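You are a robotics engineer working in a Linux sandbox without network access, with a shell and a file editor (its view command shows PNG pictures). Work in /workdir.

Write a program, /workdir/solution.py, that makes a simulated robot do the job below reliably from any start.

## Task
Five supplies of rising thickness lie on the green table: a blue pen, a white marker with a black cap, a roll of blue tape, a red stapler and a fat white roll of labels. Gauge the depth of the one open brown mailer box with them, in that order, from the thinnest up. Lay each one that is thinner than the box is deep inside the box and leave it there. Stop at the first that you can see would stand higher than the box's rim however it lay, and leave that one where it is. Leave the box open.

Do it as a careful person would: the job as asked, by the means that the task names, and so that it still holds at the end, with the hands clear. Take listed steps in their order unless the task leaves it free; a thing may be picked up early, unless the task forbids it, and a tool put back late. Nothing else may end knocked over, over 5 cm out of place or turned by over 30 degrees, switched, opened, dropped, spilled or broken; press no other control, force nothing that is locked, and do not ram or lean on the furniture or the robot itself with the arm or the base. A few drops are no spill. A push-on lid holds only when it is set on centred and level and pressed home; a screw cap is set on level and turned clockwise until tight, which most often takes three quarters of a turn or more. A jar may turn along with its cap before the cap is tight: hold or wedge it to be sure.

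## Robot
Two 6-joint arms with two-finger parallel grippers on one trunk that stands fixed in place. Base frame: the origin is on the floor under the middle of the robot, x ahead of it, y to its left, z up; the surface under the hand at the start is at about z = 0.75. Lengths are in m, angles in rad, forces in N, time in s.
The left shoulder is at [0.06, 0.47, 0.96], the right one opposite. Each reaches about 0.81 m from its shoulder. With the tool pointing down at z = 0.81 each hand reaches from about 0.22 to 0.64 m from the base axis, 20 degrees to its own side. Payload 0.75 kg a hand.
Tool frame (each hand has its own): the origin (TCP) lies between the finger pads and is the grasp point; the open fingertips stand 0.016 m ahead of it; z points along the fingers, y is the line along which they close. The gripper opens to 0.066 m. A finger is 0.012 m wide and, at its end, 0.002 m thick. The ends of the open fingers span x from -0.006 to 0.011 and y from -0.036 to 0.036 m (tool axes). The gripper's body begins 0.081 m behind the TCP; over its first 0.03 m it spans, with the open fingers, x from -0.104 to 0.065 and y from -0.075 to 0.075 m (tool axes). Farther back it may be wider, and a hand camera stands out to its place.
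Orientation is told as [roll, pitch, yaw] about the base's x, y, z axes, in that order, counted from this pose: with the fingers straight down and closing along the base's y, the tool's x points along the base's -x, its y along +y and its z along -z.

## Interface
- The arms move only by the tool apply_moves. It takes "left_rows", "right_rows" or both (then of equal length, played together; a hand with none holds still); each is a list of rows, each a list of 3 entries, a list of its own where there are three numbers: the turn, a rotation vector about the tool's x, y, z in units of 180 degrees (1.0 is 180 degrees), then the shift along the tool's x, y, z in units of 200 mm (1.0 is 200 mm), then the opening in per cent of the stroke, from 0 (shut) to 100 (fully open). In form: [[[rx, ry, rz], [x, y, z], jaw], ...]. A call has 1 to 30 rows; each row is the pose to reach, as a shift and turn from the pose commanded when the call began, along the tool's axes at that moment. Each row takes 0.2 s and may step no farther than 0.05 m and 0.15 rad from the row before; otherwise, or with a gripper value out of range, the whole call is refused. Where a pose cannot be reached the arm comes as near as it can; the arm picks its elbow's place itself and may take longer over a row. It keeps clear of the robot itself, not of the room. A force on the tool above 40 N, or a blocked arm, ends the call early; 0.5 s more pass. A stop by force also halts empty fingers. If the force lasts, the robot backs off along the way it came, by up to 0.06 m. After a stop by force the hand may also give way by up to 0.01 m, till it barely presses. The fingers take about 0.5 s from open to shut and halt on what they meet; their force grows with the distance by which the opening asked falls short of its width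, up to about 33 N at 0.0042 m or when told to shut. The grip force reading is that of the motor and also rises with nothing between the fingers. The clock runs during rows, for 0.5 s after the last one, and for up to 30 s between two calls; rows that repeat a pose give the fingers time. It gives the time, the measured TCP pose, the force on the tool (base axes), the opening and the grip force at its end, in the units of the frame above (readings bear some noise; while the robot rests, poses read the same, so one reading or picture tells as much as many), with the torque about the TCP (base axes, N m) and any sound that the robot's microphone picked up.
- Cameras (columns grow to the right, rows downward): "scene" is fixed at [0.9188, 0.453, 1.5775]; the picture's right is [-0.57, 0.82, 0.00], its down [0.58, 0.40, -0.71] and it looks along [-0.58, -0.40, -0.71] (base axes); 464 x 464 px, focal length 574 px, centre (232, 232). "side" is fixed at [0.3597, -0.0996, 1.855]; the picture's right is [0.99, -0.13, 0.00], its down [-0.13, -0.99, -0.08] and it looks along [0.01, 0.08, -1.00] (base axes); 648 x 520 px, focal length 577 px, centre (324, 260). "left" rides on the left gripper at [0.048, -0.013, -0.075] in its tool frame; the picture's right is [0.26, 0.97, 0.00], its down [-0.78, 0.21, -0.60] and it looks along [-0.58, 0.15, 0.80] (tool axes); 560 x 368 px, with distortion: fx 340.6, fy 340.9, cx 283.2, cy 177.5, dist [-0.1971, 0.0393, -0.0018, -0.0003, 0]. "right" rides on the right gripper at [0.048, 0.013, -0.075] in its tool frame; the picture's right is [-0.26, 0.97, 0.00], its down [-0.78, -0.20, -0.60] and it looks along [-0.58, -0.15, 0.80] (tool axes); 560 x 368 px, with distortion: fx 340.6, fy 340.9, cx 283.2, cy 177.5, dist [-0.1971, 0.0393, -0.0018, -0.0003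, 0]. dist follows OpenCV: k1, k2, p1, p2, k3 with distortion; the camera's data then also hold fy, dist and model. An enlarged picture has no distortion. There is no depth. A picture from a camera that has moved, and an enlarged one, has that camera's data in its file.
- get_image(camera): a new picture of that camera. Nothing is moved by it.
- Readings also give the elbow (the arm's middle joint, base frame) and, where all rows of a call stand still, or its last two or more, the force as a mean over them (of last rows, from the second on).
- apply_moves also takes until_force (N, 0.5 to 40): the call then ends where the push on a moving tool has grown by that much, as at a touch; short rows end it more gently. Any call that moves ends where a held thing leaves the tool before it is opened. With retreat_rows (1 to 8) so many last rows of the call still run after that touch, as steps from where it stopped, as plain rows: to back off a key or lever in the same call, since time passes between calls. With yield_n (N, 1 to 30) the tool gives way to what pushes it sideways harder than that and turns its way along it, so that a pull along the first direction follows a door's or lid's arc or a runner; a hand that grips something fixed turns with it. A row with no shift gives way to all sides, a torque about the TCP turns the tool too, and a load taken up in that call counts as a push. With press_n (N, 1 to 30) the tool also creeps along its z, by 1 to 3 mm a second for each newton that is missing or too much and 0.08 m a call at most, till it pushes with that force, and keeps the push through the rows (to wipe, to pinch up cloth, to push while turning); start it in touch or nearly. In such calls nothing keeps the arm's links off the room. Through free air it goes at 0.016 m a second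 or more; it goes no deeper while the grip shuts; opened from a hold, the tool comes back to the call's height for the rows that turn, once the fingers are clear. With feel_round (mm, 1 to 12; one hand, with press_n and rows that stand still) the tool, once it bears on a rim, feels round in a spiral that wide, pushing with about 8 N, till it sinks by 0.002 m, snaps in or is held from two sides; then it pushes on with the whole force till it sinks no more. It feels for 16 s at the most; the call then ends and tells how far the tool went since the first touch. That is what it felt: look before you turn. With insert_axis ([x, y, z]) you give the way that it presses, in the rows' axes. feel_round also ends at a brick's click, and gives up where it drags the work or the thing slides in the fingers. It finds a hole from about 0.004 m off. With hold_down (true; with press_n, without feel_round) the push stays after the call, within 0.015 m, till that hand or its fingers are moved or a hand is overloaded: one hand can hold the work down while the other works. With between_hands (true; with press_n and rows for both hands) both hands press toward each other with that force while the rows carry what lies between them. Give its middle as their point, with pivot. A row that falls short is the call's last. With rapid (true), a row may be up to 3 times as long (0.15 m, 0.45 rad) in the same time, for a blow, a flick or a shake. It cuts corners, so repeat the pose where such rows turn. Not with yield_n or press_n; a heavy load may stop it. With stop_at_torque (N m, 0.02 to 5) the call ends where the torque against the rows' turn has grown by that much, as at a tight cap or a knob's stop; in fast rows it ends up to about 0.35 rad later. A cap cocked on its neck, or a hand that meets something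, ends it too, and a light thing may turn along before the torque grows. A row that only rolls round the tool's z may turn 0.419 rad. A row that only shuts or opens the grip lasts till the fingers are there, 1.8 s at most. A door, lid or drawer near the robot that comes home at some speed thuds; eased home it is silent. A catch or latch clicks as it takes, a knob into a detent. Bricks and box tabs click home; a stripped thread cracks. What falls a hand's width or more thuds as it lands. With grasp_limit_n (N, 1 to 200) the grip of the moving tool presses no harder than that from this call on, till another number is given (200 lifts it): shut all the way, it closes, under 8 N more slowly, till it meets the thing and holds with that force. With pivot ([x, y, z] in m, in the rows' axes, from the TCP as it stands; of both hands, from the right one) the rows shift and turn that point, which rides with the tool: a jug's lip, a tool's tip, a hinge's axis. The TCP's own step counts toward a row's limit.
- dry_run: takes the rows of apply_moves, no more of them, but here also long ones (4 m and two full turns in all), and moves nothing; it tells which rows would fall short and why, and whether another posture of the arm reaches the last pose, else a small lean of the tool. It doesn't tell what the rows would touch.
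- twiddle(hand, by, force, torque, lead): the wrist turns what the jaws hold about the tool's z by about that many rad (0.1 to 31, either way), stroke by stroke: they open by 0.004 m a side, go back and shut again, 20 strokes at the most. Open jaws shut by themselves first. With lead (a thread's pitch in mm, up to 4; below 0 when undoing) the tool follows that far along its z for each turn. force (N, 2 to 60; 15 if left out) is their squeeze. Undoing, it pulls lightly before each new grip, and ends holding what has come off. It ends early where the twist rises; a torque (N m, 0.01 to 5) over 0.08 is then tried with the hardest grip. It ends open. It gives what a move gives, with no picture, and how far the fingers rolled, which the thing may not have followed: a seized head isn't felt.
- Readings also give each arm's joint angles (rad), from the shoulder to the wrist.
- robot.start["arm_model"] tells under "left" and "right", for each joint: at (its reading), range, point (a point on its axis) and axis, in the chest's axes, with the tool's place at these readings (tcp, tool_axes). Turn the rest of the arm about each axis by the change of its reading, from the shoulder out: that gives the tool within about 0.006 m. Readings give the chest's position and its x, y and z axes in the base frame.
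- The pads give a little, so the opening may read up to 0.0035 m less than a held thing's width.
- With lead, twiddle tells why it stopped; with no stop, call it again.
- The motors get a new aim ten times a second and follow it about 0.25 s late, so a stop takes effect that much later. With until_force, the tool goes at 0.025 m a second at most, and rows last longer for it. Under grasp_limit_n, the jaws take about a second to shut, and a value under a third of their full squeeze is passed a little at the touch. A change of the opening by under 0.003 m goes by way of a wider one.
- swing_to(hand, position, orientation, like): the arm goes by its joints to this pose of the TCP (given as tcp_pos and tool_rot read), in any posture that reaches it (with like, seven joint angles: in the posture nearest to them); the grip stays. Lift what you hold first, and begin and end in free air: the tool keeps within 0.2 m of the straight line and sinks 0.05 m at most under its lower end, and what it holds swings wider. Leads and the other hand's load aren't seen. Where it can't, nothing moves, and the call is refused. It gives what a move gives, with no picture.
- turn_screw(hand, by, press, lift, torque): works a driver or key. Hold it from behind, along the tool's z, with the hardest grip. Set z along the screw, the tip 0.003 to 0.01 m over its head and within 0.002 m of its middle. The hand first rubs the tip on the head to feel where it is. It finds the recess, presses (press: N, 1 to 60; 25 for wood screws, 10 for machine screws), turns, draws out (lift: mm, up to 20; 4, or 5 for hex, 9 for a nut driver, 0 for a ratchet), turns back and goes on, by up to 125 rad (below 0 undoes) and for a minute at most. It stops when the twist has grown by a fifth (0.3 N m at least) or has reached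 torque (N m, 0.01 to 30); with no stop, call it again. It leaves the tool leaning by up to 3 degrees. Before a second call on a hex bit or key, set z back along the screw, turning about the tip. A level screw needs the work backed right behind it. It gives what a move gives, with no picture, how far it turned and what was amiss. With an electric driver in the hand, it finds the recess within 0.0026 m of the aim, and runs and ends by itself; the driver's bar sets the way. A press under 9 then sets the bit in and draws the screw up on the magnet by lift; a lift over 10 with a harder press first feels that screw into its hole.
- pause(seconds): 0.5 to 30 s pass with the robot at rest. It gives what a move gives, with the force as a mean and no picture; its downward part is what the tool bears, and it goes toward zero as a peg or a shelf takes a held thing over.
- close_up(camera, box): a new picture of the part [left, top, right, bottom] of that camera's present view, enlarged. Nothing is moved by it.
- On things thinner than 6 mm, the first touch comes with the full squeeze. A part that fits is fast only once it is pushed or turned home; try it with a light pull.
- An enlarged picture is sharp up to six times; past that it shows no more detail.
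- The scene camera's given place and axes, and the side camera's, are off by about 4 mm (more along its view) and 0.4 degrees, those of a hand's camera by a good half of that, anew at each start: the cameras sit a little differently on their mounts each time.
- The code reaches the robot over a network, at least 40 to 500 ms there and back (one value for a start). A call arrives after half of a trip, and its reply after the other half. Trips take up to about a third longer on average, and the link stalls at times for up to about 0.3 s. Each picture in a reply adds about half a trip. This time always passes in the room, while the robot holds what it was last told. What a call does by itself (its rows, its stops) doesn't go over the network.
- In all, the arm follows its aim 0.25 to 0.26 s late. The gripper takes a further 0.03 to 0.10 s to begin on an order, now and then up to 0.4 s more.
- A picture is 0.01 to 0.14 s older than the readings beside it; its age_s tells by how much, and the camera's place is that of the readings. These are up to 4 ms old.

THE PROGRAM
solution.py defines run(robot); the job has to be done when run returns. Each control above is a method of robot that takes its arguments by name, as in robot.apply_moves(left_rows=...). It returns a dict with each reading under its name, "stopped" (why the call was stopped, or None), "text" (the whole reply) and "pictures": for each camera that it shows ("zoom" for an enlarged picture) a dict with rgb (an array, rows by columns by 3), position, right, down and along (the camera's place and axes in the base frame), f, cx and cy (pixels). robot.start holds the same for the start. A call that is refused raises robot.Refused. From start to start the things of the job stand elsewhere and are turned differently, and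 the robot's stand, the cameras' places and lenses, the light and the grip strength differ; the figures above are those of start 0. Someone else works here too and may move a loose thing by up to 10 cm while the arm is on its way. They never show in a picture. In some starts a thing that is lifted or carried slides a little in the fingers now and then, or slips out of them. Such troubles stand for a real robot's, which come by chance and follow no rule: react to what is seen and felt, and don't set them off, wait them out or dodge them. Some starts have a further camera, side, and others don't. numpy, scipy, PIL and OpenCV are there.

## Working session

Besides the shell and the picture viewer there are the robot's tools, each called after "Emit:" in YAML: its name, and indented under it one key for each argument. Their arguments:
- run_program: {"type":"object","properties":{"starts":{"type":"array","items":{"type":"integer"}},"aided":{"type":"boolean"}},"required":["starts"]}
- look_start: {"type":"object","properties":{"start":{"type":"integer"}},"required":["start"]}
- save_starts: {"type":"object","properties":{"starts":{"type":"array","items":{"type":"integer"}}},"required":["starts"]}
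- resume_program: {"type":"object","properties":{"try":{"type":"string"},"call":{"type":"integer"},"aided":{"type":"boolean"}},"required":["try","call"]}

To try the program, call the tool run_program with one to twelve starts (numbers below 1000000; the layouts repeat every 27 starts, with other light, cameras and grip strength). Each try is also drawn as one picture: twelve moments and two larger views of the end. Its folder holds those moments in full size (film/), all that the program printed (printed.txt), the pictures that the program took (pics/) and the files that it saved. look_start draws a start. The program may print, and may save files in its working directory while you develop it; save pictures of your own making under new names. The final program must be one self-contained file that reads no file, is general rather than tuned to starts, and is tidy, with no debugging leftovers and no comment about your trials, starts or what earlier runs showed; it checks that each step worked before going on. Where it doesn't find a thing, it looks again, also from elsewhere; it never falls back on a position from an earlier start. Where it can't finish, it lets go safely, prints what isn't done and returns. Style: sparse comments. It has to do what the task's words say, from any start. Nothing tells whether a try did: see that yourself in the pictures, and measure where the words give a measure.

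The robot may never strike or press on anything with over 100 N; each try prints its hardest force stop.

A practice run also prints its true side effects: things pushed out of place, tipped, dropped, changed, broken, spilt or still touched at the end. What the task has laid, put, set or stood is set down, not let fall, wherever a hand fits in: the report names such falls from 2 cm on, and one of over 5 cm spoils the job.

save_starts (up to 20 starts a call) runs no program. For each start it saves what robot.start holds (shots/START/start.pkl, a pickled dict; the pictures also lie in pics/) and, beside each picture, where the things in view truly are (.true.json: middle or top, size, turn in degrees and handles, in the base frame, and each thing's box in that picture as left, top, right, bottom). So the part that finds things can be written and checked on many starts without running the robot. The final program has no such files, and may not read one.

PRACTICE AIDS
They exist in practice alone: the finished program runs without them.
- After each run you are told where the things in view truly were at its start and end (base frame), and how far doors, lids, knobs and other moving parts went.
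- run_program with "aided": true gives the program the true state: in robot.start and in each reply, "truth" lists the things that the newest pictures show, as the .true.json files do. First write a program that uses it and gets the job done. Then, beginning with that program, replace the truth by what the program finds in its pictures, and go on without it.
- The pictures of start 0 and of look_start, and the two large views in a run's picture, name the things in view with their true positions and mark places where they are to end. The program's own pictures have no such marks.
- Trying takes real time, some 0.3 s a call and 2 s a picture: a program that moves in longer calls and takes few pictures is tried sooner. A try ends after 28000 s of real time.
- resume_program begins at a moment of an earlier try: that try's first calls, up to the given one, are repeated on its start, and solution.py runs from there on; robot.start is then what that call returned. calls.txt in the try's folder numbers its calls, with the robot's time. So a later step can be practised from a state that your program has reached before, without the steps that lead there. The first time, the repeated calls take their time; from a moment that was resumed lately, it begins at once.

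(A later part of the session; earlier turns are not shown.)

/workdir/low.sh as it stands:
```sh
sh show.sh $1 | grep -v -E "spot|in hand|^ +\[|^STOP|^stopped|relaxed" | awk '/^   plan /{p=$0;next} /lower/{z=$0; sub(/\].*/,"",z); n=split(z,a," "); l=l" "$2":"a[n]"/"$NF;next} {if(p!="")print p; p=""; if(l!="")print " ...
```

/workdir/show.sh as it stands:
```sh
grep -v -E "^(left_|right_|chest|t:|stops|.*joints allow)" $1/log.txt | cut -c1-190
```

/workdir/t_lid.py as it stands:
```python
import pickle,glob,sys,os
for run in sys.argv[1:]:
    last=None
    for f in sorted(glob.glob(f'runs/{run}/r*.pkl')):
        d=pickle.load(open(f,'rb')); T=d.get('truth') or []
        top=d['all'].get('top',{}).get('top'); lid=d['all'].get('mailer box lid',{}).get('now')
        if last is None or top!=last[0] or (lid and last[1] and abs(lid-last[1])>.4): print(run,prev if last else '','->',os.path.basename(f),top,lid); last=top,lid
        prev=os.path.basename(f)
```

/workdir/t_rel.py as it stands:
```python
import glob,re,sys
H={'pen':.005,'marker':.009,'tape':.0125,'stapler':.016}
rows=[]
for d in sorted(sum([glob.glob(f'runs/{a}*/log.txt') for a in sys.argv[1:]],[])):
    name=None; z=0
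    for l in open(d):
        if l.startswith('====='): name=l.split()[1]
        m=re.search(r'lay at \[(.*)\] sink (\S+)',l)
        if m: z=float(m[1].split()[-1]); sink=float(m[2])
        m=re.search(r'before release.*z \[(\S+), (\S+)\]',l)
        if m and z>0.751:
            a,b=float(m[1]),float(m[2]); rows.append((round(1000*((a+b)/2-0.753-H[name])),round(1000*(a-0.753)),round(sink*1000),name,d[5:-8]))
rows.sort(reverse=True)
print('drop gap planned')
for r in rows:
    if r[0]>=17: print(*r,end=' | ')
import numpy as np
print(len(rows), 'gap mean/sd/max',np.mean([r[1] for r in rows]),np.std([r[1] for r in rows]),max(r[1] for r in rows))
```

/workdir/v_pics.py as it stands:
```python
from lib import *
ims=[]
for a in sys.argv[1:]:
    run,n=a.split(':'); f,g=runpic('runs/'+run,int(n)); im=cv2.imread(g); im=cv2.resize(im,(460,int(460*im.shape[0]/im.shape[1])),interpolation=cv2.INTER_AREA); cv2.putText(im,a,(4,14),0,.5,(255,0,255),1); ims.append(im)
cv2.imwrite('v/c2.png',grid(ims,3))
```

Emit:
run_program:
  starts: [151,158,138,144,152,155,160,161,149]
  aided: true

```text
start 151: the program ran to its end; ended at 393 s after 186 calls; force stops 0; side effects: none; picture: runs/040_start151/film.png
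truly, at the start (base frame, m): pen middle [0.292, 0.249, 0.755], turned 20.0 degrees; mailer box top [0.563, 0.021, 0.753], turned 176.0 degrees; marker pen middle [0.279, -0.043, 0.759], turned 20.0 degrees; masking tape middle [0.359, 0.369, 0.762], turned -80.0 degrees; stapler middle [0.374, -0.246, 0.766], turned -95.0 degrees; dust flap middle [0.385, -0.143, 0.981], turned to 0.0 degrees (shut 0.0, open 60.0); mailer box lid middle [0.549, -0.186, 0.97], turned to 112.2 degrees (shut 0.0, open 112.0); stapler arm middle [0.374, -0.247, 0.791], turned to -0.0 degrees (shut 0.0, open 9.0); label roll middle [0.271, -0.35, 0.803], turned -90.0 degrees; front flap middle [0.545, -0.254, 1.148], turned to 90.0 degrees (shut 0.0, open 90.0); mailer box middle [0.563, 0.02, 0.792], turned 176.0 degrees; bagged grey top middle [0.579, -0.341, 0.783], turned -91.0 degrees; bagged navy top middle [0.617, 0.527, 0.782], turned -88.0 degrees; dust flap middle [0.718, -0.165, 0.981], turned to 0.0 degrees (shut 0.0, open 60.0); bagged light blue top middle [0.579, -0.372, 0.798], turned -88.0 degrees; bagged black top middle [0.607, -0.334, 0.764], turned -92.0 degrees
truly, at the end (base frame, m): pen middle [0.458, 0.041, 0.759], turned -69.0 degrees; mailer box top [0.563, 0.021, 0.753], turned 176.0 degrees; marker pen middle [0.536, -0.075, 0.763], turned -176.0 degrees; masking tape middle [0.645, 0.068, 0.765], turned -46.0 degrees; stapler middle [0.527, 0.066, 0.769], turned -62.0 degrees; label roll middle [0.271, -0.35, 0.803], turned -90.0 degrees; dust flap middle [0.384, -0.144, 0.981], turned to 0.3 degrees (shut 0.0, open 60.0)
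truly, parts that move: dust flap turns from 0 (shut) to 60 (open) degrees: 0 at the start, 0 to 0.2 on the way, 0.2 at the end; mailer box lid turns from 0 (shut) to 112 (open) degrees: 112.2 at the start, 112.2 to 112.5 on the way, 112.5 at the end; stapler arm turns from 0 (shut) to 9 (open) degrees: -0 at the start, -0 to -0 on the way, -0 at the end; front flap turns from 0 (shut) to 90 (open) degrees: 90 at the start, 0 to 90 on the way, 0 at the end; dust flap turns from 0 (shut) to 60 (open) degrees: 0 at the start, 0 to 0.1 on the way, 0.1 at the end; dust flap turns from 0 (shut) to 60 (open) degrees: 0 at the start, 0 to 0.3 on the way, 0.3 at the end; front flap turns from 0 (shut) to 90 (open) degrees: 0 at the start, 0 to 0 on the way, 0 at the end; front flap turns from 0 (shut) to 90 (open) degrees: 90 at the start, 90 to 90 on the way, 90 at the end
The box is 79 mm deep: it takes the pen, marker, tape, stapler.
Done.

start 158: the program ran to its end; ended at 432 s after 215 calls; force stops 0; side effects: none; picture: runs/040_start158/film.png
truly, at the start (base frame, m): pen middle [0.359, -0.025, 0.755], turned 118.0 degrees; mailer box top [0.62, -0.026, 0.753], turned 172.0 degrees; marker pen middle [0.267, -0.02, 0.759], turned 85.0 degrees; masking tape middle [0.354, 0.341, 0.762], turned 49.0 degrees; stapler middle [0.394, -0.272, 0.766], turned -178.0 degrees; dust flap middle [0.43, -0.176, 0.981], turned to 0.0 degrees (shut 0.0, open 60.0); stapler arm middle [0.393, -0.272, 0.791], turned to -0.0 degrees (shut 0.0, open 9.0); mailer box lid middle [0.591, -0.231, 0.97], turned to 112.2 degrees (shut 0.0, open 112.0); front flap middle [0.582, -0.299, 1.148], turned to 90.0 degrees (shut 0.0, open 90.0); mailer box middle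 [0.62, -0.027, 0.792], turned 172.0 degrees; label roll middle [0.331, -0.5, 0.803], turned -90.0 degrees; dust flap middle [0.761, -0.223, 0.981], turned to 0.0 degrees (shut 0.0, open 60.0)
truly, at the end (base frame, m): pen middle [0.569, 0.075, 0.757], turned -7.0 degrees; mailer box top [0.62, -0.026, 0.753], turned 172.0 degrees; marker pen middle [0.545, -0.065, 0.761], turned 150.0 degrees; masking tape middle [0.573, -0.063, 0.779], turned 85.0 degrees; stapler middle [0.553, 0.029, 0.769], turned -5.0 degrees; dust flap middle [0.43, -0.178, 0.981], turned to 0.4 degrees (shut 0.0, open 60.0); label roll middle [0.331, -0.5, 0.803], turned -90.0 degrees
truly, parts that move: dust flap turns from 0 (shut) to 60 (open) degrees: 0 at the start, 0 to 0.1 on the way, 0.1 at the end; stapler arm turns from 0 (shut) to 9 (open) degrees: -0 at the start, -0 to 0.2 on the way, -0 at the end; mailer box lid turns from 0 (shut) to 112 (open) degrees: 112.2 at the start, 112.2 to 112.6 on the way, 112.6 at the end; front flap turns from 0 (shut) to 90 (open) degrees: 90 at the start, 0 to 90.1 on the way, 90.1 at the end; dust flap turns from 0 (shut) to 60 (open) degrees: 0 at the start, 0 to 0.3 on the way, 0.3 at the end; dust flap turns from 0 (shut) to 60 (open) degrees: 0 at the start, 0 to 0.4 on the way, 0.4 at the end; front flap turns from 0 (shut) to 90 (open) degrees: 90 at the start, 90 to 90 on the way, 90 at the end; front flap turns from 0 (shut) to 90 (open) degrees: 0 at the start, 0 to 0 on the way, 0 at the end
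The box is 81 mm deep: it takes the pen, marker, tape, stapler.
Trying again: the left arm halted (stopped in row 20 (left hand): the held thing left the tool; the commanded pose is now the measured one).
Done.

start 138: the program ran to its end; ended at 601 s after 199 calls; force stops 9, the hardest at 40 N; side effects: none; picture: runs/040_start138/film.png
truly, at the start (base frame, m): pen middle [0.329, 0.115, 0.755], turned -45.0 degrees; mailer box top [0.67, -0.006, 0.753], turned 89.0 degrees; marker pen middle [0.408, -0.096, 0.759], turned 179.0 degrees; masking tape middle [0.37, 0.3, 0.762], turned 113.0 degrees; stapler middle [0.304, -0.224, 0.766], turned -15.0 degrees; dust flap middle [0.498, 0.165, 0.981], turned to 0.0 degrees (shut 0.0, open 60.0); mailer box lid middle [0.463, -0.001, 0.97], turned to 112.2 degrees (shut 0.0, open 112.0); stapler arm middle [0.305, -0.224, 0.791], turned to -0.0 degrees (shut 0.0, open 9.0); dust flap middle [0.491, -0.169, 0.981], turned to 0.0 degrees (shut 0.0, open 60.0); front flap middle [0.395, 0.0, 1.148], turned to 90.0 degrees (shut 0.0, open 90.0); label roll middle [0.37, -0.369, 0.803], turned -90.0 degrees; bagged navy top middle [0.667, 0.477, 0.782], turned -88.0 degrees; mailer box middle [0.669, -0.006, 0.792], turned 89.0 degrees; bagged checked shirt middle [0.722, 0.491, 0.763], turned -89.0 degrees
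truly, at the end (base frame, m): pen middle [0.609, 0.067, 0.759], turned 179.0 degrees; mailer box top [0.67, -0.006, 0.753], turned 89.0 degrees; marker pen middle [0.587, -0.069, 0.762], turned 41.0 degrees; masking tape middle [0.646, 0.057, 0.771], turned -34.0 degrees; stapler middle [0.692, -0.04, 0.769], turned 47.0 degrees; label roll middle [0.37, -0.369, 0.803], turned -90.0 degrees; front flap middle [0.39, 0.0, 1.147], turned to 90.1 degrees (shut 0.0, open 90.0); dust flap middle [0.488, -0.167, 0.981], turned to -4.7 degrees (shut 0.0, open 60.0); mailer box lid middle [0.461, -0.002, 0.97], turned to 113.0 degrees (shut 0.0, open 112.0); dust flap middle [0.496, 0.165, 0.981], turned to 0.6 degrees (shut 0.0, open 60.0)
truly, parts that move: dust flap turns from 0 (shut) to 60 (open) degrees: 0 at the start, 0 to 0.2 on the way, 0.2 at the end; mailer box lid turns from 0 (shut) to 112 (open) degrees: 112.2 at the start, 112.2 to 113 on the way, 113 at the end; stapler arm turns from 0 (shut) to 9 (open) degrees: -0 at the start, -0 to 0.4 on the way, -0 at the end; dust flap turns from 0 (shut) to 60 (open) degrees: 0 at the start, -3.4 to 0 on the way, -3.4 at the end; front flap turns from 0 (shut) to 90 (open) degrees: 90 at the start, 90 to 90.1 on the way, 90.1 at the end; dust flap turns from 0 (shut) to 60 (open) degrees: 0 at the start, -4.8 to 0.3 on the way, -4.8 at the end; front flap turns from 0 (shut) to 90 (open) degrees: 0 at the start, 0 to 0 on the way, 0 at the end; front flap turns from 0 (shut) to 90 (open) degrees: 0 at the start, 0 to 0 on the way, 0 at the end
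The box is 80 mm deep: it takes the pen, marker, tape, stapler.
Trying again: the left arm halted (stopped in row 10 (left hand): the force on the tool passed its limit at 40 N (the readings are from after the stop); the commanded pose is now the measured one).
Done.

start 144: the program ran to its end; ended at 770 s after 314 calls; force stops 0; side effects: none; picture: runs/040_start144/film.png
truly, at the start (base frame, m): pen middle [0.313, 0.076, 0.755], turned 15.0 degrees; mailer box top [0.684, -0.005, 0.753], turned 96.0 degrees; marker pen middle [0.406, -0.085, 0.759], turned 168.0 degrees; masking tape middle [0.297, 0.353, 0.762], turned -91.0 degrees; stapler middle [0.247, -0.288, 0.766], turned -47.0 degrees; front flap middle [0.41, -0.032, 1.148], turned to 90.0 degrees (shut 0.0, open 90.0); dust flap middle [0.493, 0.144, 0.981], turned to 0.0 degrees (shut 0.0, open 60.0); mailer box lid middle [0.478, -0.025, 0.97], turned to 112.2 degrees (shut 0.0, open 112.0); dust flap middle [0.526, -0.189, 0.981], turned to 0.0 degrees (shut 0.0, open 60.0); stapler arm middle [0.248, -0.289, 0.791], turned to -0.0 degrees (shut 0.0, open 9.0); label roll middle [0.353, -0.45, 0.803], turned -90.0 degrees
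truly, at the end (base frame, m): pen middle [0.664, -0.109, 0.757], turned 173.0 degrees; mailer box top [0.684, -0.005, 0.753], turned 96.0 degrees; marker pen middle [0.625, 0.056, 0.762], turned 137.0 degrees; masking tape middle [0.694, -0.117, 0.774], turned 43.0 degrees; stapler middle [0.695, 0.054, 0.769], turned -42.0 degrees; label roll middle [0.353, -0.45, 0.803], turned -90.0 degrees; dust flap middle [0.49, 0.145, 0.981], turned to 0.4 degrees (shut 0.0, open 60.0); front flap middle [0.405, -0.032, 1.147], turned to 90.2 degrees (shut 0.0, open 90.0)
truly, parts that move: front flap turns from 0 (shut) to 90 (open) degrees: 90 at the start, 90 to 90.2 on the way, 90.2 at the end; dust flap turns from 0 (shut) to 60 (open) degrees: 0 at the start, 0 to 0.2 on the way, 0.2 at the end; mailer box lid turns from 0 (shut) to 112 (open) degrees: 112.2 at the start, 112.2 to 113 on the way, 113 at the end; dust flap turns from 0 (shut) to 60 (open) degrees: 0 at the start, 0 to 0 on the way, 0 at the end; stapler arm turns from 0 (shut) to 9 (open) degrees: -0 at the start, -0 to 1.8 on the way, -0 at the end; dust flap turns from 0 (shut) to 60 (open) degrees: 0 at the start, 0 to 0.4 on the way, 0.4 at the end; front flap turns from 0 (shut) to 90 (open) degrees: 90 at the start, 90 to 90 on the way, 90 at the end; front flap turns from 0 (shut) to 90 (open) degrees: 0 at the start, 0 to 0 on the way, 0 at the end
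The box is 80 mm deep: it takes the pen, marker, tape, stapler.
Trying again: the tape is not where it was seen.
Done.

start 152: the program ran to its end; ended at 823 s after 319 calls; force stops 0; side effects: none; picture: runs/040_start152/film.png
truly, at the start (base frame, m): pen middle [0.383, 0.106, 0.755], turned -101.0 degrees; mailer box top [0.648, 0.047, 0.753], turned 89.0 degrees; marker pen middle [0.225, -0.128, 0.759], turned -115.0 degrees; masking tape middle [0.341, 0.32, 0.762], turned -142.0 degrees; stapler middle [0.341, -0.263, 0.766], turned 124.0 degrees; front flap middle [0.373, 0.05, 1.148], turned to 90.0 degrees (shut 0.0, open 90.0); dust flap middle [0.471, -0.118, 0.981], turned to 0.0 degrees (shut 0.0, open 60.0); mailer box lid middle [0.441, 0.049, 0.97], turned to 112.2 degrees (shut 0.0, open 112.0); dust flap middle [0.475, 0.216, 0.981], turned to 0.0 degrees (shut 0.0, open 60.0); stapler arm middle [0.34, -0.262, 0.791], turned to -0.0 degrees (shut 0.0, open 9.0); label roll middle [0.315, -0.45, 0.803], turned -90.0 degrees
truly, at the end (base frame, m): pen middle [0.676, 0.112, 0.758], turned -69.0 degrees; mailer box top [0.648, 0.047, 0.753], turned 89.0 degrees; marker pen middle [0.605, 0.104, 0.761], turned -68.0 degrees; masking tape middle [0.682, -0.042, 0.765], turned -57.0 degrees; stapler middle [0.654, 0.064, 0.783], turned 108.0 degrees; front flap middle [0.378, 0.05, 1.15], turned to 90.5 degrees (shut 0.0, open 90.0); label roll middle [0.315, -0.45, 0.803], turned -90.0 degrees; mailer box lid middle [0.443, 0.049, 0.971], turned to 111.2 degrees (shut 0.0, open 112.0); dust flap middle [0.477, 0.218, 0.981], turned to 2.7 degrees (shut 0.0, open 60.0); dust flap middle [0.473, -0.12,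 0.981], turned to 2.7 degrees (shut 0.0, open 60.0)
truly, parts that move: front flap turns from 0 (shut) to 90 (open) degrees: 90 at the start, 0 to 90.5 on the way, 90.5 at the end; dust flap turns from 0 (shut) to 60 (open) degrees: 0 at the start, 0 to 0 on the way, 0 at the end; mailer box lid turns from 0 (shut) to 112 (open) degrees: 112.2 at the start, -0 to 112.2 on the way, 111.2 at the end; dust flap turns from 0 (shut) to 60 (open) degrees: 0 at the start, 0 to 0 on the way, 0 at the end; stapler arm turns from 0 (shut) to 9 (open) degrees: -0 at the start, -0 to -0 on the way, -0 at the end; front flap turns from 0 (shut) to 90 (open) degrees: 90 at the start, 90 to 90 on the way, 90 at the end; front flap turns from 0 (shut) to 90 (open) degrees: 0 at the start, 0 to 0 on the way, 0 at the end; dust flap turns from 0 (shut) to 60 (open) degrees: 0 at the start, 0 to 2.3 on the way, 2.3 at the end
The box is 80 mm deep: it takes the pen, marker, tape, stapler.
Done.

start 155: the program ran to its end; ended at 661 s after 264 calls; force stops 0; side effects: none; picture: runs/040_start155/film.png
truly, at the start (base frame, m): pen middle [0.307, 0.162, 0.755], turned -68.0 degrees; mailer box top [0.65, 0.023, 0.753], turned 100.0 degrees; marker pen middle [0.243, -0.106, 0.759], turned -71.0 degrees; masking tape middle [0.368, 0.458, 0.762], turned -24.0 degrees; stapler middle [0.368, -0.229, 0.766], turned 137.0 degrees; dust flap middle [0.447, 0.156, 0.981], turned to 0.0 degrees (shut 0.0, open 60.0); front flap middle [0.379, -0.027, 1.148], turned to 90.0 degrees (shut 0.0, open 90.0); mailer box lid middle [0.446, -0.014, 0.97], turned to 112.2 degrees (shut 0.0, open 112.0); dust flap middle [0.508, -0.173, 0.981], turned to 0.0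 degrees (shut 0.0, open 60.0); stapler arm middle [0.367, -0.228, 0.791], turned to -0.0 degrees (shut 0.0, open 9.0); label roll middle [0.32, -0.358, 0.803], turned -90.0 degrees; bagged navy top middle [0.617, 0.477, 0.782], turned -88.0 degrees; mailer box middle [0.649, 0.023, 0.792], turned 100.0 degrees; bagged checked shirt middle [0.672, 0.491, 0.763], turned -89.0 degrees
truly, at the end (base frame, m): pen middle [0.674, 0.11, 0.759], turned 114.0 degrees; marker pen middle [0.569, 0.049, 0.761], turned 129.0 degrees; masking tape middle [0.695, 0.124, 0.772], turned -54.0 degrees; stapler middle [0.641, 0.049, 0.769], turned -67.0 degrees; label roll middle [0.32, -0.358, 0.803], turned -90.0 degrees; dust flap middle [0.447, 0.156, 0.981], turned to 0.2 degrees (shut 0.0, open 60.0); front flap middle [0.378, -0.027, 1.148], turned to 90.0 degrees (shut 0.0, open 90.0); mailer box lid middle [0.446, -0.015, 0.97], turned to 112.4 degrees (shut 0.0, open 112.0)
truly, parts that move: dust flap turns from 0 (shut) to 60 (open) degrees: 0 at the start, 0 to 0.1 on the way, 0.1 at the end; front flap turns from 0 (shut) to 90 (open) degrees: 90 at the start, 90 to 90 on the way, 90 at the end; mailer box lid turns from 0 (shut) to 112 (open) degrees: 112.2 at the start, 112.2 to 112.4 on the way, 112.4 at the end; dust flap turns from 0 (shut) to 60 (open) degrees: 0 at the start, 0 to 0.2 on the way, 0.2 at the end; stapler arm turns from 0 (shut) to 9 (open) degrees: -0 at the start, -0 to 0.3 on the way, -0 at the end; dust flap turns from 0 (shut) to 60 (open) degrees: 0 at the start, 0 to 0.2 on the way, 0.2 at the end; front flap turns from 0 (shut) to 90 (open) degrees: 0 at the start, 0 to 0 on the way, 0 at the end; front flap turns from 0 (shut) to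 90 (open) degrees: 0 at the start, 0 to 0 on the way, 0 at the end
The box is 80 mm deep: it takes the pen, marker, tape, stapler.
Trying again: the marker slipped out of the fingers.
Done.

start 160: the program ran to its end; ended at 739 s after 290 calls; force stops 0; side effects: none; picture: runs/040_start160/film.png
truly, at the start (base frame, m): pen middle [0.352, 0.035, 0.755], turned -11.0 degrees; mailer box top [0.633, -0.034, 0.753], turned 101.0 degrees; marker pen middle [0.23, -0.057, 0.759], turned -79.0 degrees; masking tape middle [0.398, 0.296, 0.762], turned 122.0 degrees; stapler middle [0.326, -0.363, 0.766], turned 31.0 degrees; front flap middle [0.363, -0.087, 1.148], turned to 90.0 degrees (shut 0.0, open 90.0); mailer box lid middle [0.429, -0.074, 0.97], turned to 112.2 degrees (shut 0.0, open 112.0); dust flap middle [0.429, 0.097, 0.981], turned to 0.0 degrees (shut 0.0, open 60.0); dust flap middle [0.493, -0.232, 0.981], turned to 0.0 degrees (shut 0.0, open 60.0); stapler arm middle [0.327, -0.362, 0.791], turned to -0.0 degrees (shut 0.0, open 9.0); label roll middle [0.32, -0.488, 0.803], turned -90.0 degrees
truly, at the end (base frame, m): pen middle [0.611, -0.127, 0.757], turned -5.0 degrees; mailer box top [0.633, -0.034, 0.753], turned 101.0 degrees; marker pen middle [0.572, -0.006, 0.762], turned -45.0 degrees; masking tape middle [0.561, -0.025, 0.778], turned -68.0 degrees; stapler middle [0.651, 0.019, 0.769], turned -63.0 degrees; front flap middle [0.363, -0.086, 1.149], turned to 90.4 degrees (shut 0.0, open 90.0); dust flap middle [0.429, 0.098, 0.981], turned to 2.6 degrees (shut 0.0, open 60.0); mailer box lid middle [0.43, -0.074, 0.971], turned to 112.0 degrees (shut 0.0, open 112.0); label roll middle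 [0.32, -0.488, 0.803], turned -90.0 degrees
truly, parts that move: front flap turns from 0 (shut) to 90 (open) degrees: 90 at the start, 90 to 90.4 on the way, 90.4 at the end; mailer box lid turns from 0 (shut) to 112 (open) degrees: 112.2 at the start, 111.6 to 112.2 on the way, 112 at the end; dust flap turns from 0 (shut) to 60 (open) degrees: 0 at the start, 0 to 0 on the way, 0 at the end; dust flap turns from 0 (shut) to 60 (open) degrees: 0 at the start, 0 to 2.4 on the way, 2.4 at the end; stapler arm turns from 0 (shut) to 9 (open) degrees: -0 at the start, -0 to -0 on the way, -0 at the end; dust flap turns from 0 (shut) to 60 (open) degrees: 0 at the start, 0 to 2.6 on the way, 2.6 at the end; front flap turns from 0 (shut) to 90 (open) degrees: 90 at the start, 90 to 90 on the way, 90 at the end; front flap turns from 0 (shut) to 90 (open) degrees: 0 at the start, 0 to 0 on the way, 0 at the end
The box is 80 mm deep: it takes the pen, marker, tape, stapler.
Trying again: the pen is not where it was seen.
Trying again: the stapler was gripped at the wrong place.
Done.

start 161: the program ran to its end; ended at 1005 s after 378 calls; force stops 0; side effects: stapler was dropped, not set down; picture: runs/040_start161/film.png
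truly, at the start (base frame, m): pen middle [0.258, 0.266, 0.755], turned 157.0 degrees; mailer box top [0.55, 0.107, 0.753], turned 87.0 degrees; marker pen middle [0.302, 0.056, 0.759], turned -18.0 degrees; masking tape middle [0.276, 0.488, 0.762], turned 116.0 degrees; stapler middle [0.297, -0.16, 0.766], turned -15.0 degrees; dust flap middle [0.366, -0.051, 0.981], turned to 0.0 degrees (shut 0.0, open 60.0); dust flap middle [0.384, 0.283, 0.981], turned to 0.0 degrees (shut 0.0, open 60.0); mailer box lid middle [0.343, 0.118, 0.97], turned to 112.2 degrees (shut 0.0, open 112.0); front flap middle [0.275, 0.121, 1.148], turned to 90.0 degrees (shut 0.0, open 90.0); stapler arm middle [0.298, -0.16, 0.791], turned to -0.0 degrees (shut 0.0, open 9.0); mailer box middle [0.549, 0.107, 0.792], turned 87.0 degrees; bagged navy top middle [0.617, 0.527, 0.782], turned -88.0 degrees; label roll middle [0.253, -0.35, 0.803], turned -90.0 degrees; bagged grey top middle [0.579, -0.341, 0.783], turned -91.0 degrees; bagged light blue top middle [0.579, -0.372, 0.798], turned -88.0 degrees; bagged checked shirt middle [0.672, 0.541, 0.763], turned -89.0 degrees
truly, at the end (base frame, m): pen middle [0.553, 0.153, 0.759], turned 95.0 degrees; mailer box top [0.569, 0.1, 0.753], turned 85.0 degrees; marker pen middle [0.516, 0.174, 0.761], turned -91.0 degrees; masking tape middle [0.55, 0.155, 0.777], turned -123.0 degrees; stapler middle [0.61, 0.058, 0.769], turned -143.0 degrees; label roll middle [0.253, -0.35, 0.803], turned -90.0 degrees; front flap middle [0.299, 0.125, 1.15], turned to 91.0 degrees (shut 0.0, open 90.0); mailer box lid middle [0.364, 0.119, 0.971], turned to 111.3 degrees (shut 0.0, open 112.0); dust flap middle [0.381, -0.053, 0.981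], turned to 4.6 degrees (shut 0.0, open 60.0); dust flap middle [0.412, 0.285, 0.981], turned to 4.5 degrees (shut 0.0, open 60.0)
truly, parts that move: dust flap turns from 0 (shut) to 60 (open) degrees: 0 at the start, 0 to 0 on the way, 0 at the end; dust flap turns from 0 (shut) to 60 (open) degrees: 0 at the start, 0 to 0 on the way, 0 at the end; mailer box lid turns from 0 (shut) to 112 (open) degrees: 112.2 at the start, 111.3 to 115.1 on the way, 111.3 at the end; front flap turns from 0 (shut) to 90 (open) degrees: 90 at the start, 90 to 91 on the way, 91 at the end; stapler arm turns from 0 (shut) to 9 (open) degrees: -0 at the start, -0 to -0 on the way, -0 at the end; front flap turns from 0 (shut) to 90 (open) degrees: 90 at the start, 90 to 90 on the way, 90 at the end; front flap turns from 0 (shut) to 90 (open) degrees: 0 at the start, 0 to 0 on the way, 0 at the end; front flap turns from 0 (shut) to 90 (open) degrees: 0 at the start, 0 to 0 on the way, 0 at the end
The box is 79 mm deep: it takes the pen, marker, tape, stapler.
Trying again: the marker met something before it was down.
Trying again: the marker met something before it was down.
Trying again: the box has moved.
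Done.

start 149: the program ran to its end; ended at 413 s after 189 calls; force stops 1, the hardest at 40 N; side effects: none; picture: runs/040_start149/film.png
truly, at the start (base frame, m): pen middle [0.325, 0.082, 0.755], turned 130.0 degrees; mailer box top [0.623, 0.059, 0.753], turned 163.0 degrees; marker pen middle [0.279, -0.075, 0.759], turned -32.0 degrees; masking tape middle [0.289, 0.373, 0.762], turned 21.0 degrees; stapler middle [0.374, -0.289, 0.766], turned 167.0 degrees; dust flap middle [0.412, -0.06, 0.981], turned to 0.0 degrees (shut 0.0, open 60.0); mailer box lid middle [0.562, -0.139, 0.97], turned to 112.2 degrees (shut 0.0, open 112.0); front flap middle [0.542, -0.204, 1.148], turned to 90.0 degrees (shut 0.0, open 90.0); stapler arm middle [0.373, -0.289, 0.791], turned to -0.0 degrees (shut 0.0, open 9.0); label roll middle [0.32, -0.399, 0.803], turned -90.0 degrees; mailer box middle [0.623, 0.058, 0.792], turned 163.0 degrees
truly, at the end (base frame, m): pen middle [0.582, 0.174, 0.758], turned -178.0 degrees; marker pen middle [0.547, 0.016, 0.762], turned -34.0 degrees; masking tape middle [0.696, 0.116, 0.765], turned -118.0 degrees; stapler middle [0.597, 0.07, 0.769], turned 136.0 degrees; label roll middle [0.32, -0.399, 0.803], turned -90.0 degrees; dust flap middle [0.412, -0.06, 0.981], turned to 0.1 degrees (shut 0.0, open 60.0)
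truly, parts that move: dust flap turns from 0 (shut) to 60 (open) degrees: 0 at the start, 0 to 0.1 on the way, 0.1 at the end; mailer box lid turns from 0 (shut) to 112 (open) degrees: 112.2 at the start, 112.2 to 112.3 on the way, 112.3 at the end; front flap turns from 0 (shut) to 90 (open) degrees: 90 at the start, 0 to 90 on the way, 0 at the end; stapler arm turns from 0 (shut) to 9 (open) degrees: -0 at the start, -0 to 0.2 on the way, -0 at the end; dust flap turns from 0 (shut) to 60 (open) degrees: 0 at the start, 0 to 0.1 on the way, 0.1 at the end; front flap turns from 0 (shut) to 90 (open) degrees: 90 at the start, 90 to 90 on the way, 90 at the end; dust flap turns from 0 (shut) to 60 (open) degrees: 0 at the start, 0 to 0 on the way, 0 at the end; front flap turns from 0 (shut) to 90 (open) degrees: 0 at the start, 0 to 0 on the way, 0 at the end
The box is 80 mm deep: it takes the pen, marker, tape, stapler.
Done.
```

```bash
cd /workdir; sh low.sh runs/040_start161 | sed -n '/===== marker/,$p' | grep -v "^go.*-0.24  2.14" | cut -c1-150 | head -90; python t_lid.py 040_start161
```

```text
===== marker
box [0.551 0.124 [ 87.2 112.1 0.0796 0.45 False | err [ 1. 17. 0.2 lid 112.2
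   plan marker [ 0.166  0.829 -0.499  0.     0.011 -0.593  0.    -0.095  0.077 -0.076 -3.05  -0.253  0.39  6.08
   relay marker [ 0.565  0.     0.617  0.    -0.038 -0.066  0.     0.083  0.072  0.42  -2.506  0.     0.    1.61
   plan marker [-0.684  0.172 -0.971  0.     0.042  0.308  0.     0.212 -0.103  0.032 -1.259 -0.689  0.461 5.9
   relay marker [-0.208  0.     0.941  0.    -0.015 -0.123  0.     0.071  0.066 -0.338  2.215  0.     0.    6.51
   plan marker [ 0.027  0.668  0.198  0.    -0.008 -0.682  0.     0.198  0.1   -0.078  3.018  0.183  0.481 7.97
   relay marker [ 0.255  0.     0.85   0.    -0.037 -0.068  0.     0.085  0.038  0.42  -1.935  0.     0.    1.76
go left room [  25.   42.   71. 1012. ends [97. 25. len 582 s e [0.57 1.61
  follow marker [ 4.2  4.2 -2.7 -2.  0.32 0.44 | err [3. 1. -3 tilt 0 z [0.75, 0.768
   lower 14:14.6/5.3 11:11.1/6.7 8:8.2/6.1 5:4.8/5.8 2:2.1/5.1 -1:-1.1/5.5
  width 0.0157 short -1.1
  lay at [ 0.398  0.395 -2.506  0.75  sink 0.0
go left room [25. 40. 49. 20. ends [25. 48. len 2139 s e [0.27 1.89
box [0.552 0.115 [ 87.2 112.2 0.0789 0.46 False | err [2. 8. 0.2 lid 112.2
  swing 0.0 0 planned slope 0.0 | err [-7. -2. -2 tilt 7 z [0.846, 0.876
go left room [ 39.  35. 103.  46. ends [48. 39. len 96 s e [0.41 1.96
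   lower 14:14.5/6.5 11:11.2/5.4 8:8./5.7 5:5.2/5.9 2:2.8/8.3 -1:1.6/11.3 -4:0.6/16.3
  before release 0.0156 | err [-4.  2. -4 tilt 4 z [0.749, 0.769
  follow marker [ 6.4  2.4  1.5 -0.9 0.43 0.48 | err [2. 4. -2 tilt 0 z [0.75, 0.768
box [0.551 0.124 [ 87.2 112.1 0.0798 0.46 False | err [ 1. 17. 0.2 lid 112.2
   plan marker [ 0.166 -1.    -0.499  0.     0.01  -0.581  0.     0.     0.077 -0.076 -3.045 -0.26   0.381 5.03
go left room [  36.   39.   69. 1012. ends [97. 46. len 1197 s e [0.59 1.71
  follow marker [-8.3  5.  -4.  -2.6 0.49 0.59 | err [-6.  9. -5 tilt 0 z [0.75, 0.768
   lower 14:14.3/5.0 11:10.1/6.0 8:7.6/5.5 5:5.3/5.4 2:2.1/6.3 -1:-0.2/10.0 -4:-0.3/15.2
  width 0.0153 short -0.3
  lay at [ 0.648  0.156 -1.622  0.753 sink 0.016
go left room [40. 38. 61. 41. ends [50. 40. len 420 s e [0.88 1.02
   backstop 551 [-0.11  0.27  0.9  [ 1.56  0.58  1.29 -1.53  1.59  0.29 [ 47. 177.  98.  -8. 177. 101.
go right room [  47.  177.   98. 1012. ends [124.  47. len 633 s e [0.63 1.3 
go left room [  7. 108.  70.  45. ends [40.  7. len 156 s e [0.88 1.02
box [0.551 0.117 [ 87.2 112.1 0.0798 0.36 False | err [ 1. 10. 0.2 lid 112.2
  swing 0.0 0 planned slope -0.26 | err [-11. -10. -3 tilt 26 z [0.855, 0.916
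go left room [ 7. 38. 71. 27. ends [ 7. 10. len 390 s e [0.96 1.12
   lower 14:37.9/18.9
Trying again: the marker met something before it was down.
   plan marker [ 0.166  0.    -0.499  0.     0.01  -0.581  0.     0.     0.077 -0.076 -3.045 -0.271  0.376 6.45
  lay at [ 0.648  0.155 -1.625  0.753 sink 0.017
go left room [ 8. 71. 71. 40. ends [12.  8. len 249 s e [0.88 1.02
box [0.56  0.118 [ 85.8 112.7 0.0787 0.33 False | err [ 1. 14. -0.2 lid 113.6
  swing 0.0 0 planned slope -0.27 | err [-11. -11. -3 tilt 27 z [0.855, 0.917
go left room [ 8. 39. 71. 29. ends [ 8. 11. len 261 s e [0.96 1.12
   lower 14:37.9/18.3
Trying again: the marker met something before it was down.
   plan marker [ 0.166  0.    -0.499  0.     0.01  -0.581  0.     0.     0.075  0.052 -3.41  -0.381 -0.23  6.94
  lay at [ 0.48   0.157 -1.797  0.753 sink 0.024
go left room [ 5. 70. 69. 42. ends [12.  5. len 291 s e [0.86 1.07
box [0.567 0.118 [ 85. 113. 0.0789 0.35 True | err [-1. 18. -0.0 lid 115.1
Trying again: the box has moved.
   relay marker [ 0.166  0.    -0.499  0.     0.01  -0.581  0.     0.     0.067  0.42  -2.567  0.     0.    0.02
  lay at [ 0.405  0.406 -2.567  0.75  sink 0.001
go left room [35. 73. 48. 29. ends [91. 45. len 1215 s e [0.46 1.7 
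box [0.571 0.106 [ 84.9 113.3 0.0782 0.46 False | err [3. 6. -0.1 lid 115.1
  swing 0.0 0 planned slope 0.0 | err [-3.  6. -3 tilt 4 z [0.851, 0.87
go left room [45. 35. 60. 91. ends [45. 45. len 87 s e [0.61 1.73
   lower 14:12.8/5.2 11:10.5/5.2 8:7.3/5.7 5:3.5/5.7 2:1.1/6.6 -1:-0.7/8.9 -4:-0.8/13.5
  before release 0.0152 | err [-5.  6. -4 tilt 3 z [0.749, 0.769
  follow marker [ 0.1  0.4 -0.6 -2.5 0.49 0.59 | err [-6.  6. -5 tilt 0 z [0.75, 0.768
box [0.568 0.117 [ 84.7 113.2 0.08 0.46 False | err [-0. 17. -0.3 lid 115.1
   plan marker [ 0.166 -1.    -0.499  0.     0.033 -0.617  0.     0.002  0.078  0.047 -3.244 -0.381 -0.273 5.73
go left room [  36.   39.   37. 1012. ends [91. 47. len 1182 s e [0.61 1.69
  follow marker [-8.9  2.1 -4.7 -2.8 0.45 0.53 | err [-6.  7. -6 tilt 0 z [0.75, 0.768
   lower 14:14.5/4.7 11:10.8/5.5 8:7.5/6.0 5:4.5/6.0 2:1.6/6.2 -1:-0.1/10.4 -4:-0.2/16.1
  width 0.0185 short -0.2
  lay at [ 0.512  0.173 -1.657  0.753 sink 0.024
go left room [40. 31. 63. 33. ends [45. 40. len 459 s e [0.93 0.93
   backstop 496 [-0.12  0.27  0.98 [ 1.46  0.79  1.38 -2.12  1.87  0.2  [ 44. 134.  96. -11. 126.  97.
go right room [  44.  127.   96. 1012. ends [122.  44. len 798 s e [0.84 1.37
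go left room [  6. 101.  69.  41. ends [40.  6. len 147 s e [0.93 0.93
box [0.567 0.113 [ 84.8 113.  0.0803 0.36 False | err [-1. 13. -0.2 lid 114.6
  swing -0.0 0 planned slope -0.38 | err [-37.  -3. -1 tilt 32 z [0.856, 0.936
go left room [ 6. 37. 69. 34. ends [6. 8. len 258 s e [0.97 1.1 
   lower 14:8.1/-10.6 11:6.8/5.9 8:4.6/5.6 5:2.9/6.4 2:1.3/6.4
  before release 0.0185 | err [-16.  -8. -2 tilt 30 z [0.763, 0.841
  follow marker [ 0.   0.  -3.6 -3.  0.0 0.0 | err [-16.  -1. -6 tilt 18 z [0.751, 0.774
box [0.571 0.112 [ 84.9 112.9 0.0787 0.46 False | err [ 3. 12. -0.1 lid 114.0
===== tape
box [0.57  0.115 [ 84.9 112.9 0.0791 0.46 False | err [ 2. 15. -0.1 lid 114.0
   plan tape [-0.735  1.    -0.516 -0.416  0.     0.506  0.205  0.185 -0.1    0.021  3.012  0.221  0.306 6.87
   relay tape [ 0.22   0.     0.348  0.615  0.    -0.018 -2.493 -0.001 -0.101 -0.007  0.511  0.     0.    3.88
   plan tape [ 0.12   0.544 -0.416 -0.468  0.    -0.538  2.456 -0.032  0.075  0.014  2.86  -0.499  0.297 8.17
   relay tape [ 0.637  0.    -0.402 -0.091  0.     0.006 -1.458 -0.    -0.023  0.413  1.719  0.     0.    0.0
go left room [  41.   39.   77. 1012. ends [91. 65. len 930 s e [0.08 2.41
  follow tape [-2.3 -0.1  0.  -0.4 0.4 0.4 | err [-1.  5. 0 tilt 0 z [0.75, 0.775
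   lower 14:15.7/7.0 11:12.6/6.9 8:9.6/6.6 5:6.3/6.8 2:3.6/7.0 -1:0.5/11.3 -4:0.3/23.1
  width 0.0169 short 0.3
  lay at [0.384 0.42  1.719 0.75  sink 0.0
go left room [ 35.  39.  79. 114. ends [46. 35. len 462 s e [-0.02  2.3 
box [0.571 0.11  [ 84.6 113.  0.079 0.46 False | err [ 3. 10. -0.4 lid 114.0
  swing 0.0 0 planned slope 0.0 | err [-1. -0. 0 tilt 8 z [0.846, 0.886
040_start161  -> r000_start.pkl [0.55, 0.107, 0.753] 112.2
040_start161 r174_left.pkl -> r180_side.pkl [0.559, 0.104, 0.753] 113.6
040_start161 r182_left.pkl -> r189_side.pkl [0.568, 0.1, 0.753] 115.1
040_start161 r229_left.pkl -> r235_side.pkl [0.568, 0.1, 0.753] 114.6
040_start161 r248_left.pkl -> r253_side.pkl [0.568, 0.1, 0.753] 114.0
040_start161 r347_right.pkl -> r357_side.pkl [0.568, 0.1, 0.753] 112.0
040_start161 r359_right.pkl -> r367_right.pkl [0.568, 0.1, 0.753] 111.6
040_start161 r367_right.pkl -> r371_right.pkl [0.569, 0.1, 0.753] 111.6
```

```bash
cd /workdir && sh low.sh runs/040_start152 | sed -n '/===== stapler/,$p' | tail -16| cut -c1-150; tail -6 runs/040_start152/log.txt
```

```text
  lay at [0.654 0.093 1.944 0.753 sink 0.017
go left room [33. 31. 73. 33. ends [56. 40. len 1164 s e [0.95 0.84
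   backstop 698 [-0.13  0.27  0.99 [ 1.26  0.42  1.87 -2.04  1.52  0.19 [ 49. 144. 101.  -6. 160. 104.
go right room [  47.  140.  101. 1012. ends [118.  48. len 573 s e [0.44 1.93
go left room [17. 99. 82. 60. ends [40. 17. len 81 s e [0.95 0.84
box [0.655 0.041 [ 89. 112. 0.0786 0.46 False | err [ 7. -6. 0.0 lid 111.1
  swing -0.0 0 planned slope 0.24 | err [-1. 29. 3 tilt 9 z [0.849, 0.905
go left room [ 8. 35. 78. 51. ends [17.  8. len 129 s e [1.05 0.87
   lower 14:11.1/1.6 11:7.8/3.5 8:4.3/2.6 5:-0.2/6.1
  before release 0.0342 | err [ 0. 29. 3 tilt 9 z [0.761, 0.817
  follow stapler [ -2.2  14.  -18.8  -1.2 -0.01 0.22 | err [-2. 43. -15 tilt 11 z [0.753, 0.814
go left room [  10.   39.   79. 1012. ends [10. 97. len 1194 s e [-0.24  2.14
go right room [  49.  164.  101. 1012. ends [ 49. 118. len 573 s e [-0.24  2.14
box [0.653 0.045 [ 89.1 111.9 0.0802 0.55 False | err [ 5. -2. 0.1 lid 111.2
box [0.653 0.045 [ 89.2 111.9 0.0801 0.55 False | err [ 5. -2. 0.2 lid 111.2
Done.
  spot tape [ 0.688 -0.043  0.     0.75 ] 1.42 | err [ 6. -1.] 0 tilt 0 z [0.753, 0.778]
  spot stapler [0.665 0.074 2.006 0.75 ] 0.93 | err [11. 10.] 7 tilt 11 z [0.753, 0.814]
  spot labels [ 0.317 -0.45   0.     0.75 ] 0.9 | err [ 2. -0.] 0 tilt 0 z [0.75, 0.856]
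  spot marker [0.61  0.105 5.092 0.75 ] 0.89 | err [5. 1.] -0 tilt 145 z [0.747, 0.775]
  spot pen None 0 
Done.
```

```bash
cd /workdir && sh low.sh runs/040_start161 | sed -n '/===== stapler/,$p' | grep -v "^go.*-0.24  2.14" | cut -c1-170 | tail -22; python t_rel.py 040 | tail -12;  python v_pics.py 040_start161:357 040_start161:358 040_start161:359 040_start161:367 040_start161:371 040_start161:347
```

```text
===== stapler
box [0.57  0.111 [ 84.6 112.9 0.0781 0.45 False | err [ 2. 11. -0.4 lid 113.7
   plan stapler [ 0.134  1.    -0.14   0.959  0.001  0.487  0.    -0.098  0.108 -0.067  0.287  0.228 -0.1   4.86
   relay stapler [-0.293  0.    -0.342  0.534 -0.002 -0.322  0.    -0.088 -0.1    0.126  1.455  0.     0.    2.99
   plan stapler [-0.146 -0.088  0.043  0.391 -0.03   0.266  0.    -0.036 -0.1   -0.009  2.387  0.595 -0.093 6.33
go right room [  29.   37.   84. 1012. ends [122.  29. len 576 s e [0.4  1.77
  follow stapler [  3.8 -17.2  -3.3   4.9 0.24 0.33 | err [ 5. -5. 0 tilt 0 z [0.75, 0.782
   lower 14:15.4/4.5 11:11.4/5.0 8:8.8/5.5 5:5.4/5.7 2:1.9/5.1 -1:-0.2/5.3 -4:-3.5/4.9
  width 0.0315 short -3.5
  lay at [ 0.602  0.044 -2.482  0.753 sink 0.037
go right room [33. 26. 34. 40. ends [42. 48. len 750 s e [1.02 0.52
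   backstop 1275 [-0.12  0.27  0.96 [-1.51  0.66  1.41  1.79  1.81 -0.01 [ 43. 172.  98. -12. 176. 100.
go left room [  40.  171.   98. 1012. ends [91. 40. len 675 s e [0.68 1.45
go right room [44. 99. 34. 58. ends [47. 48. len 48 s e [1.02 0.52
box [0.569 0.122 [ 84.7 112.1 0.0794 0.31 False | err [ 1. 22. -0.3 lid 112.0
  swing 0.0 0 planned slope 0.59 | err [ 3. 11. 2 tilt 40 z [0.868, 0.992
go right room [27. 45. 34. 56. ends [48. 27. len 96 s e [1.07 0.67
   lower 14:11.3/3.7 11:9./3.4 8:6.4/3.0 5:1.9/2.7 2:-0.4/2.0
  before release 0.0317 | err [12.  5. 3 tilt 38 z [0.763, 0.883
  follow stapler [-5.5  4.7 -7.2 -0.6 0.15 0.15 | err [-13.  -9. -6 tilt 0 z [0.753, 0.785
box [0.57  0.116 [ 85.  111.9 0.0796 0.44 False | err [ 1. 16. 0.0 lid 111.3
Done.
drop gap planned
56 22 37 pen 040_start144 | 54 10 37 stapler 040_start161 | 46 3 28 tape 040_start161 | 45 6 29 tape 040_start144 | 44 5 37 pen 040_start160 | 43 5 37 tape 040_start152 | 42 9 35 stapler 040_start138 | 42 0 29 tape 040_start160 | 41 4 37 stapler 040_start144 | 40 10 24 marker 040_start161 | 40 -3 37 pen 040_start155 | 39 6 37 marker 040_start144 | 39 0 36 stapler 040_start160 | 38 -5 34 marker 040_start155 | 36 4 37 marker 040_start138 | 36 3 20 tape 040_start158 | 35 2 37 marker 040_start160 | 35 1 37 pen 040_start152 | 33 -2 37 marker 040_start152 | 32 -4 37 pen 040_start138 | 31 3 28 tape 040_start138 | 30 -4 29 tape 040_start155 | 29 9 14 pen 040_start161 | 26 22 23 stapler 040_start155 | 25 8 14 pen 040_start158 | 25 -2 21 marker 040_start158 | 23 -3 21 tape 040_start149 | 20 8 17 stapler 040_start152 | 19 0 14 tape 040_start151 | 18 2 13 marker 040_start149 | 36 gap mean/sd/max 3.6944444444444446 6.0590586197877885 22
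```

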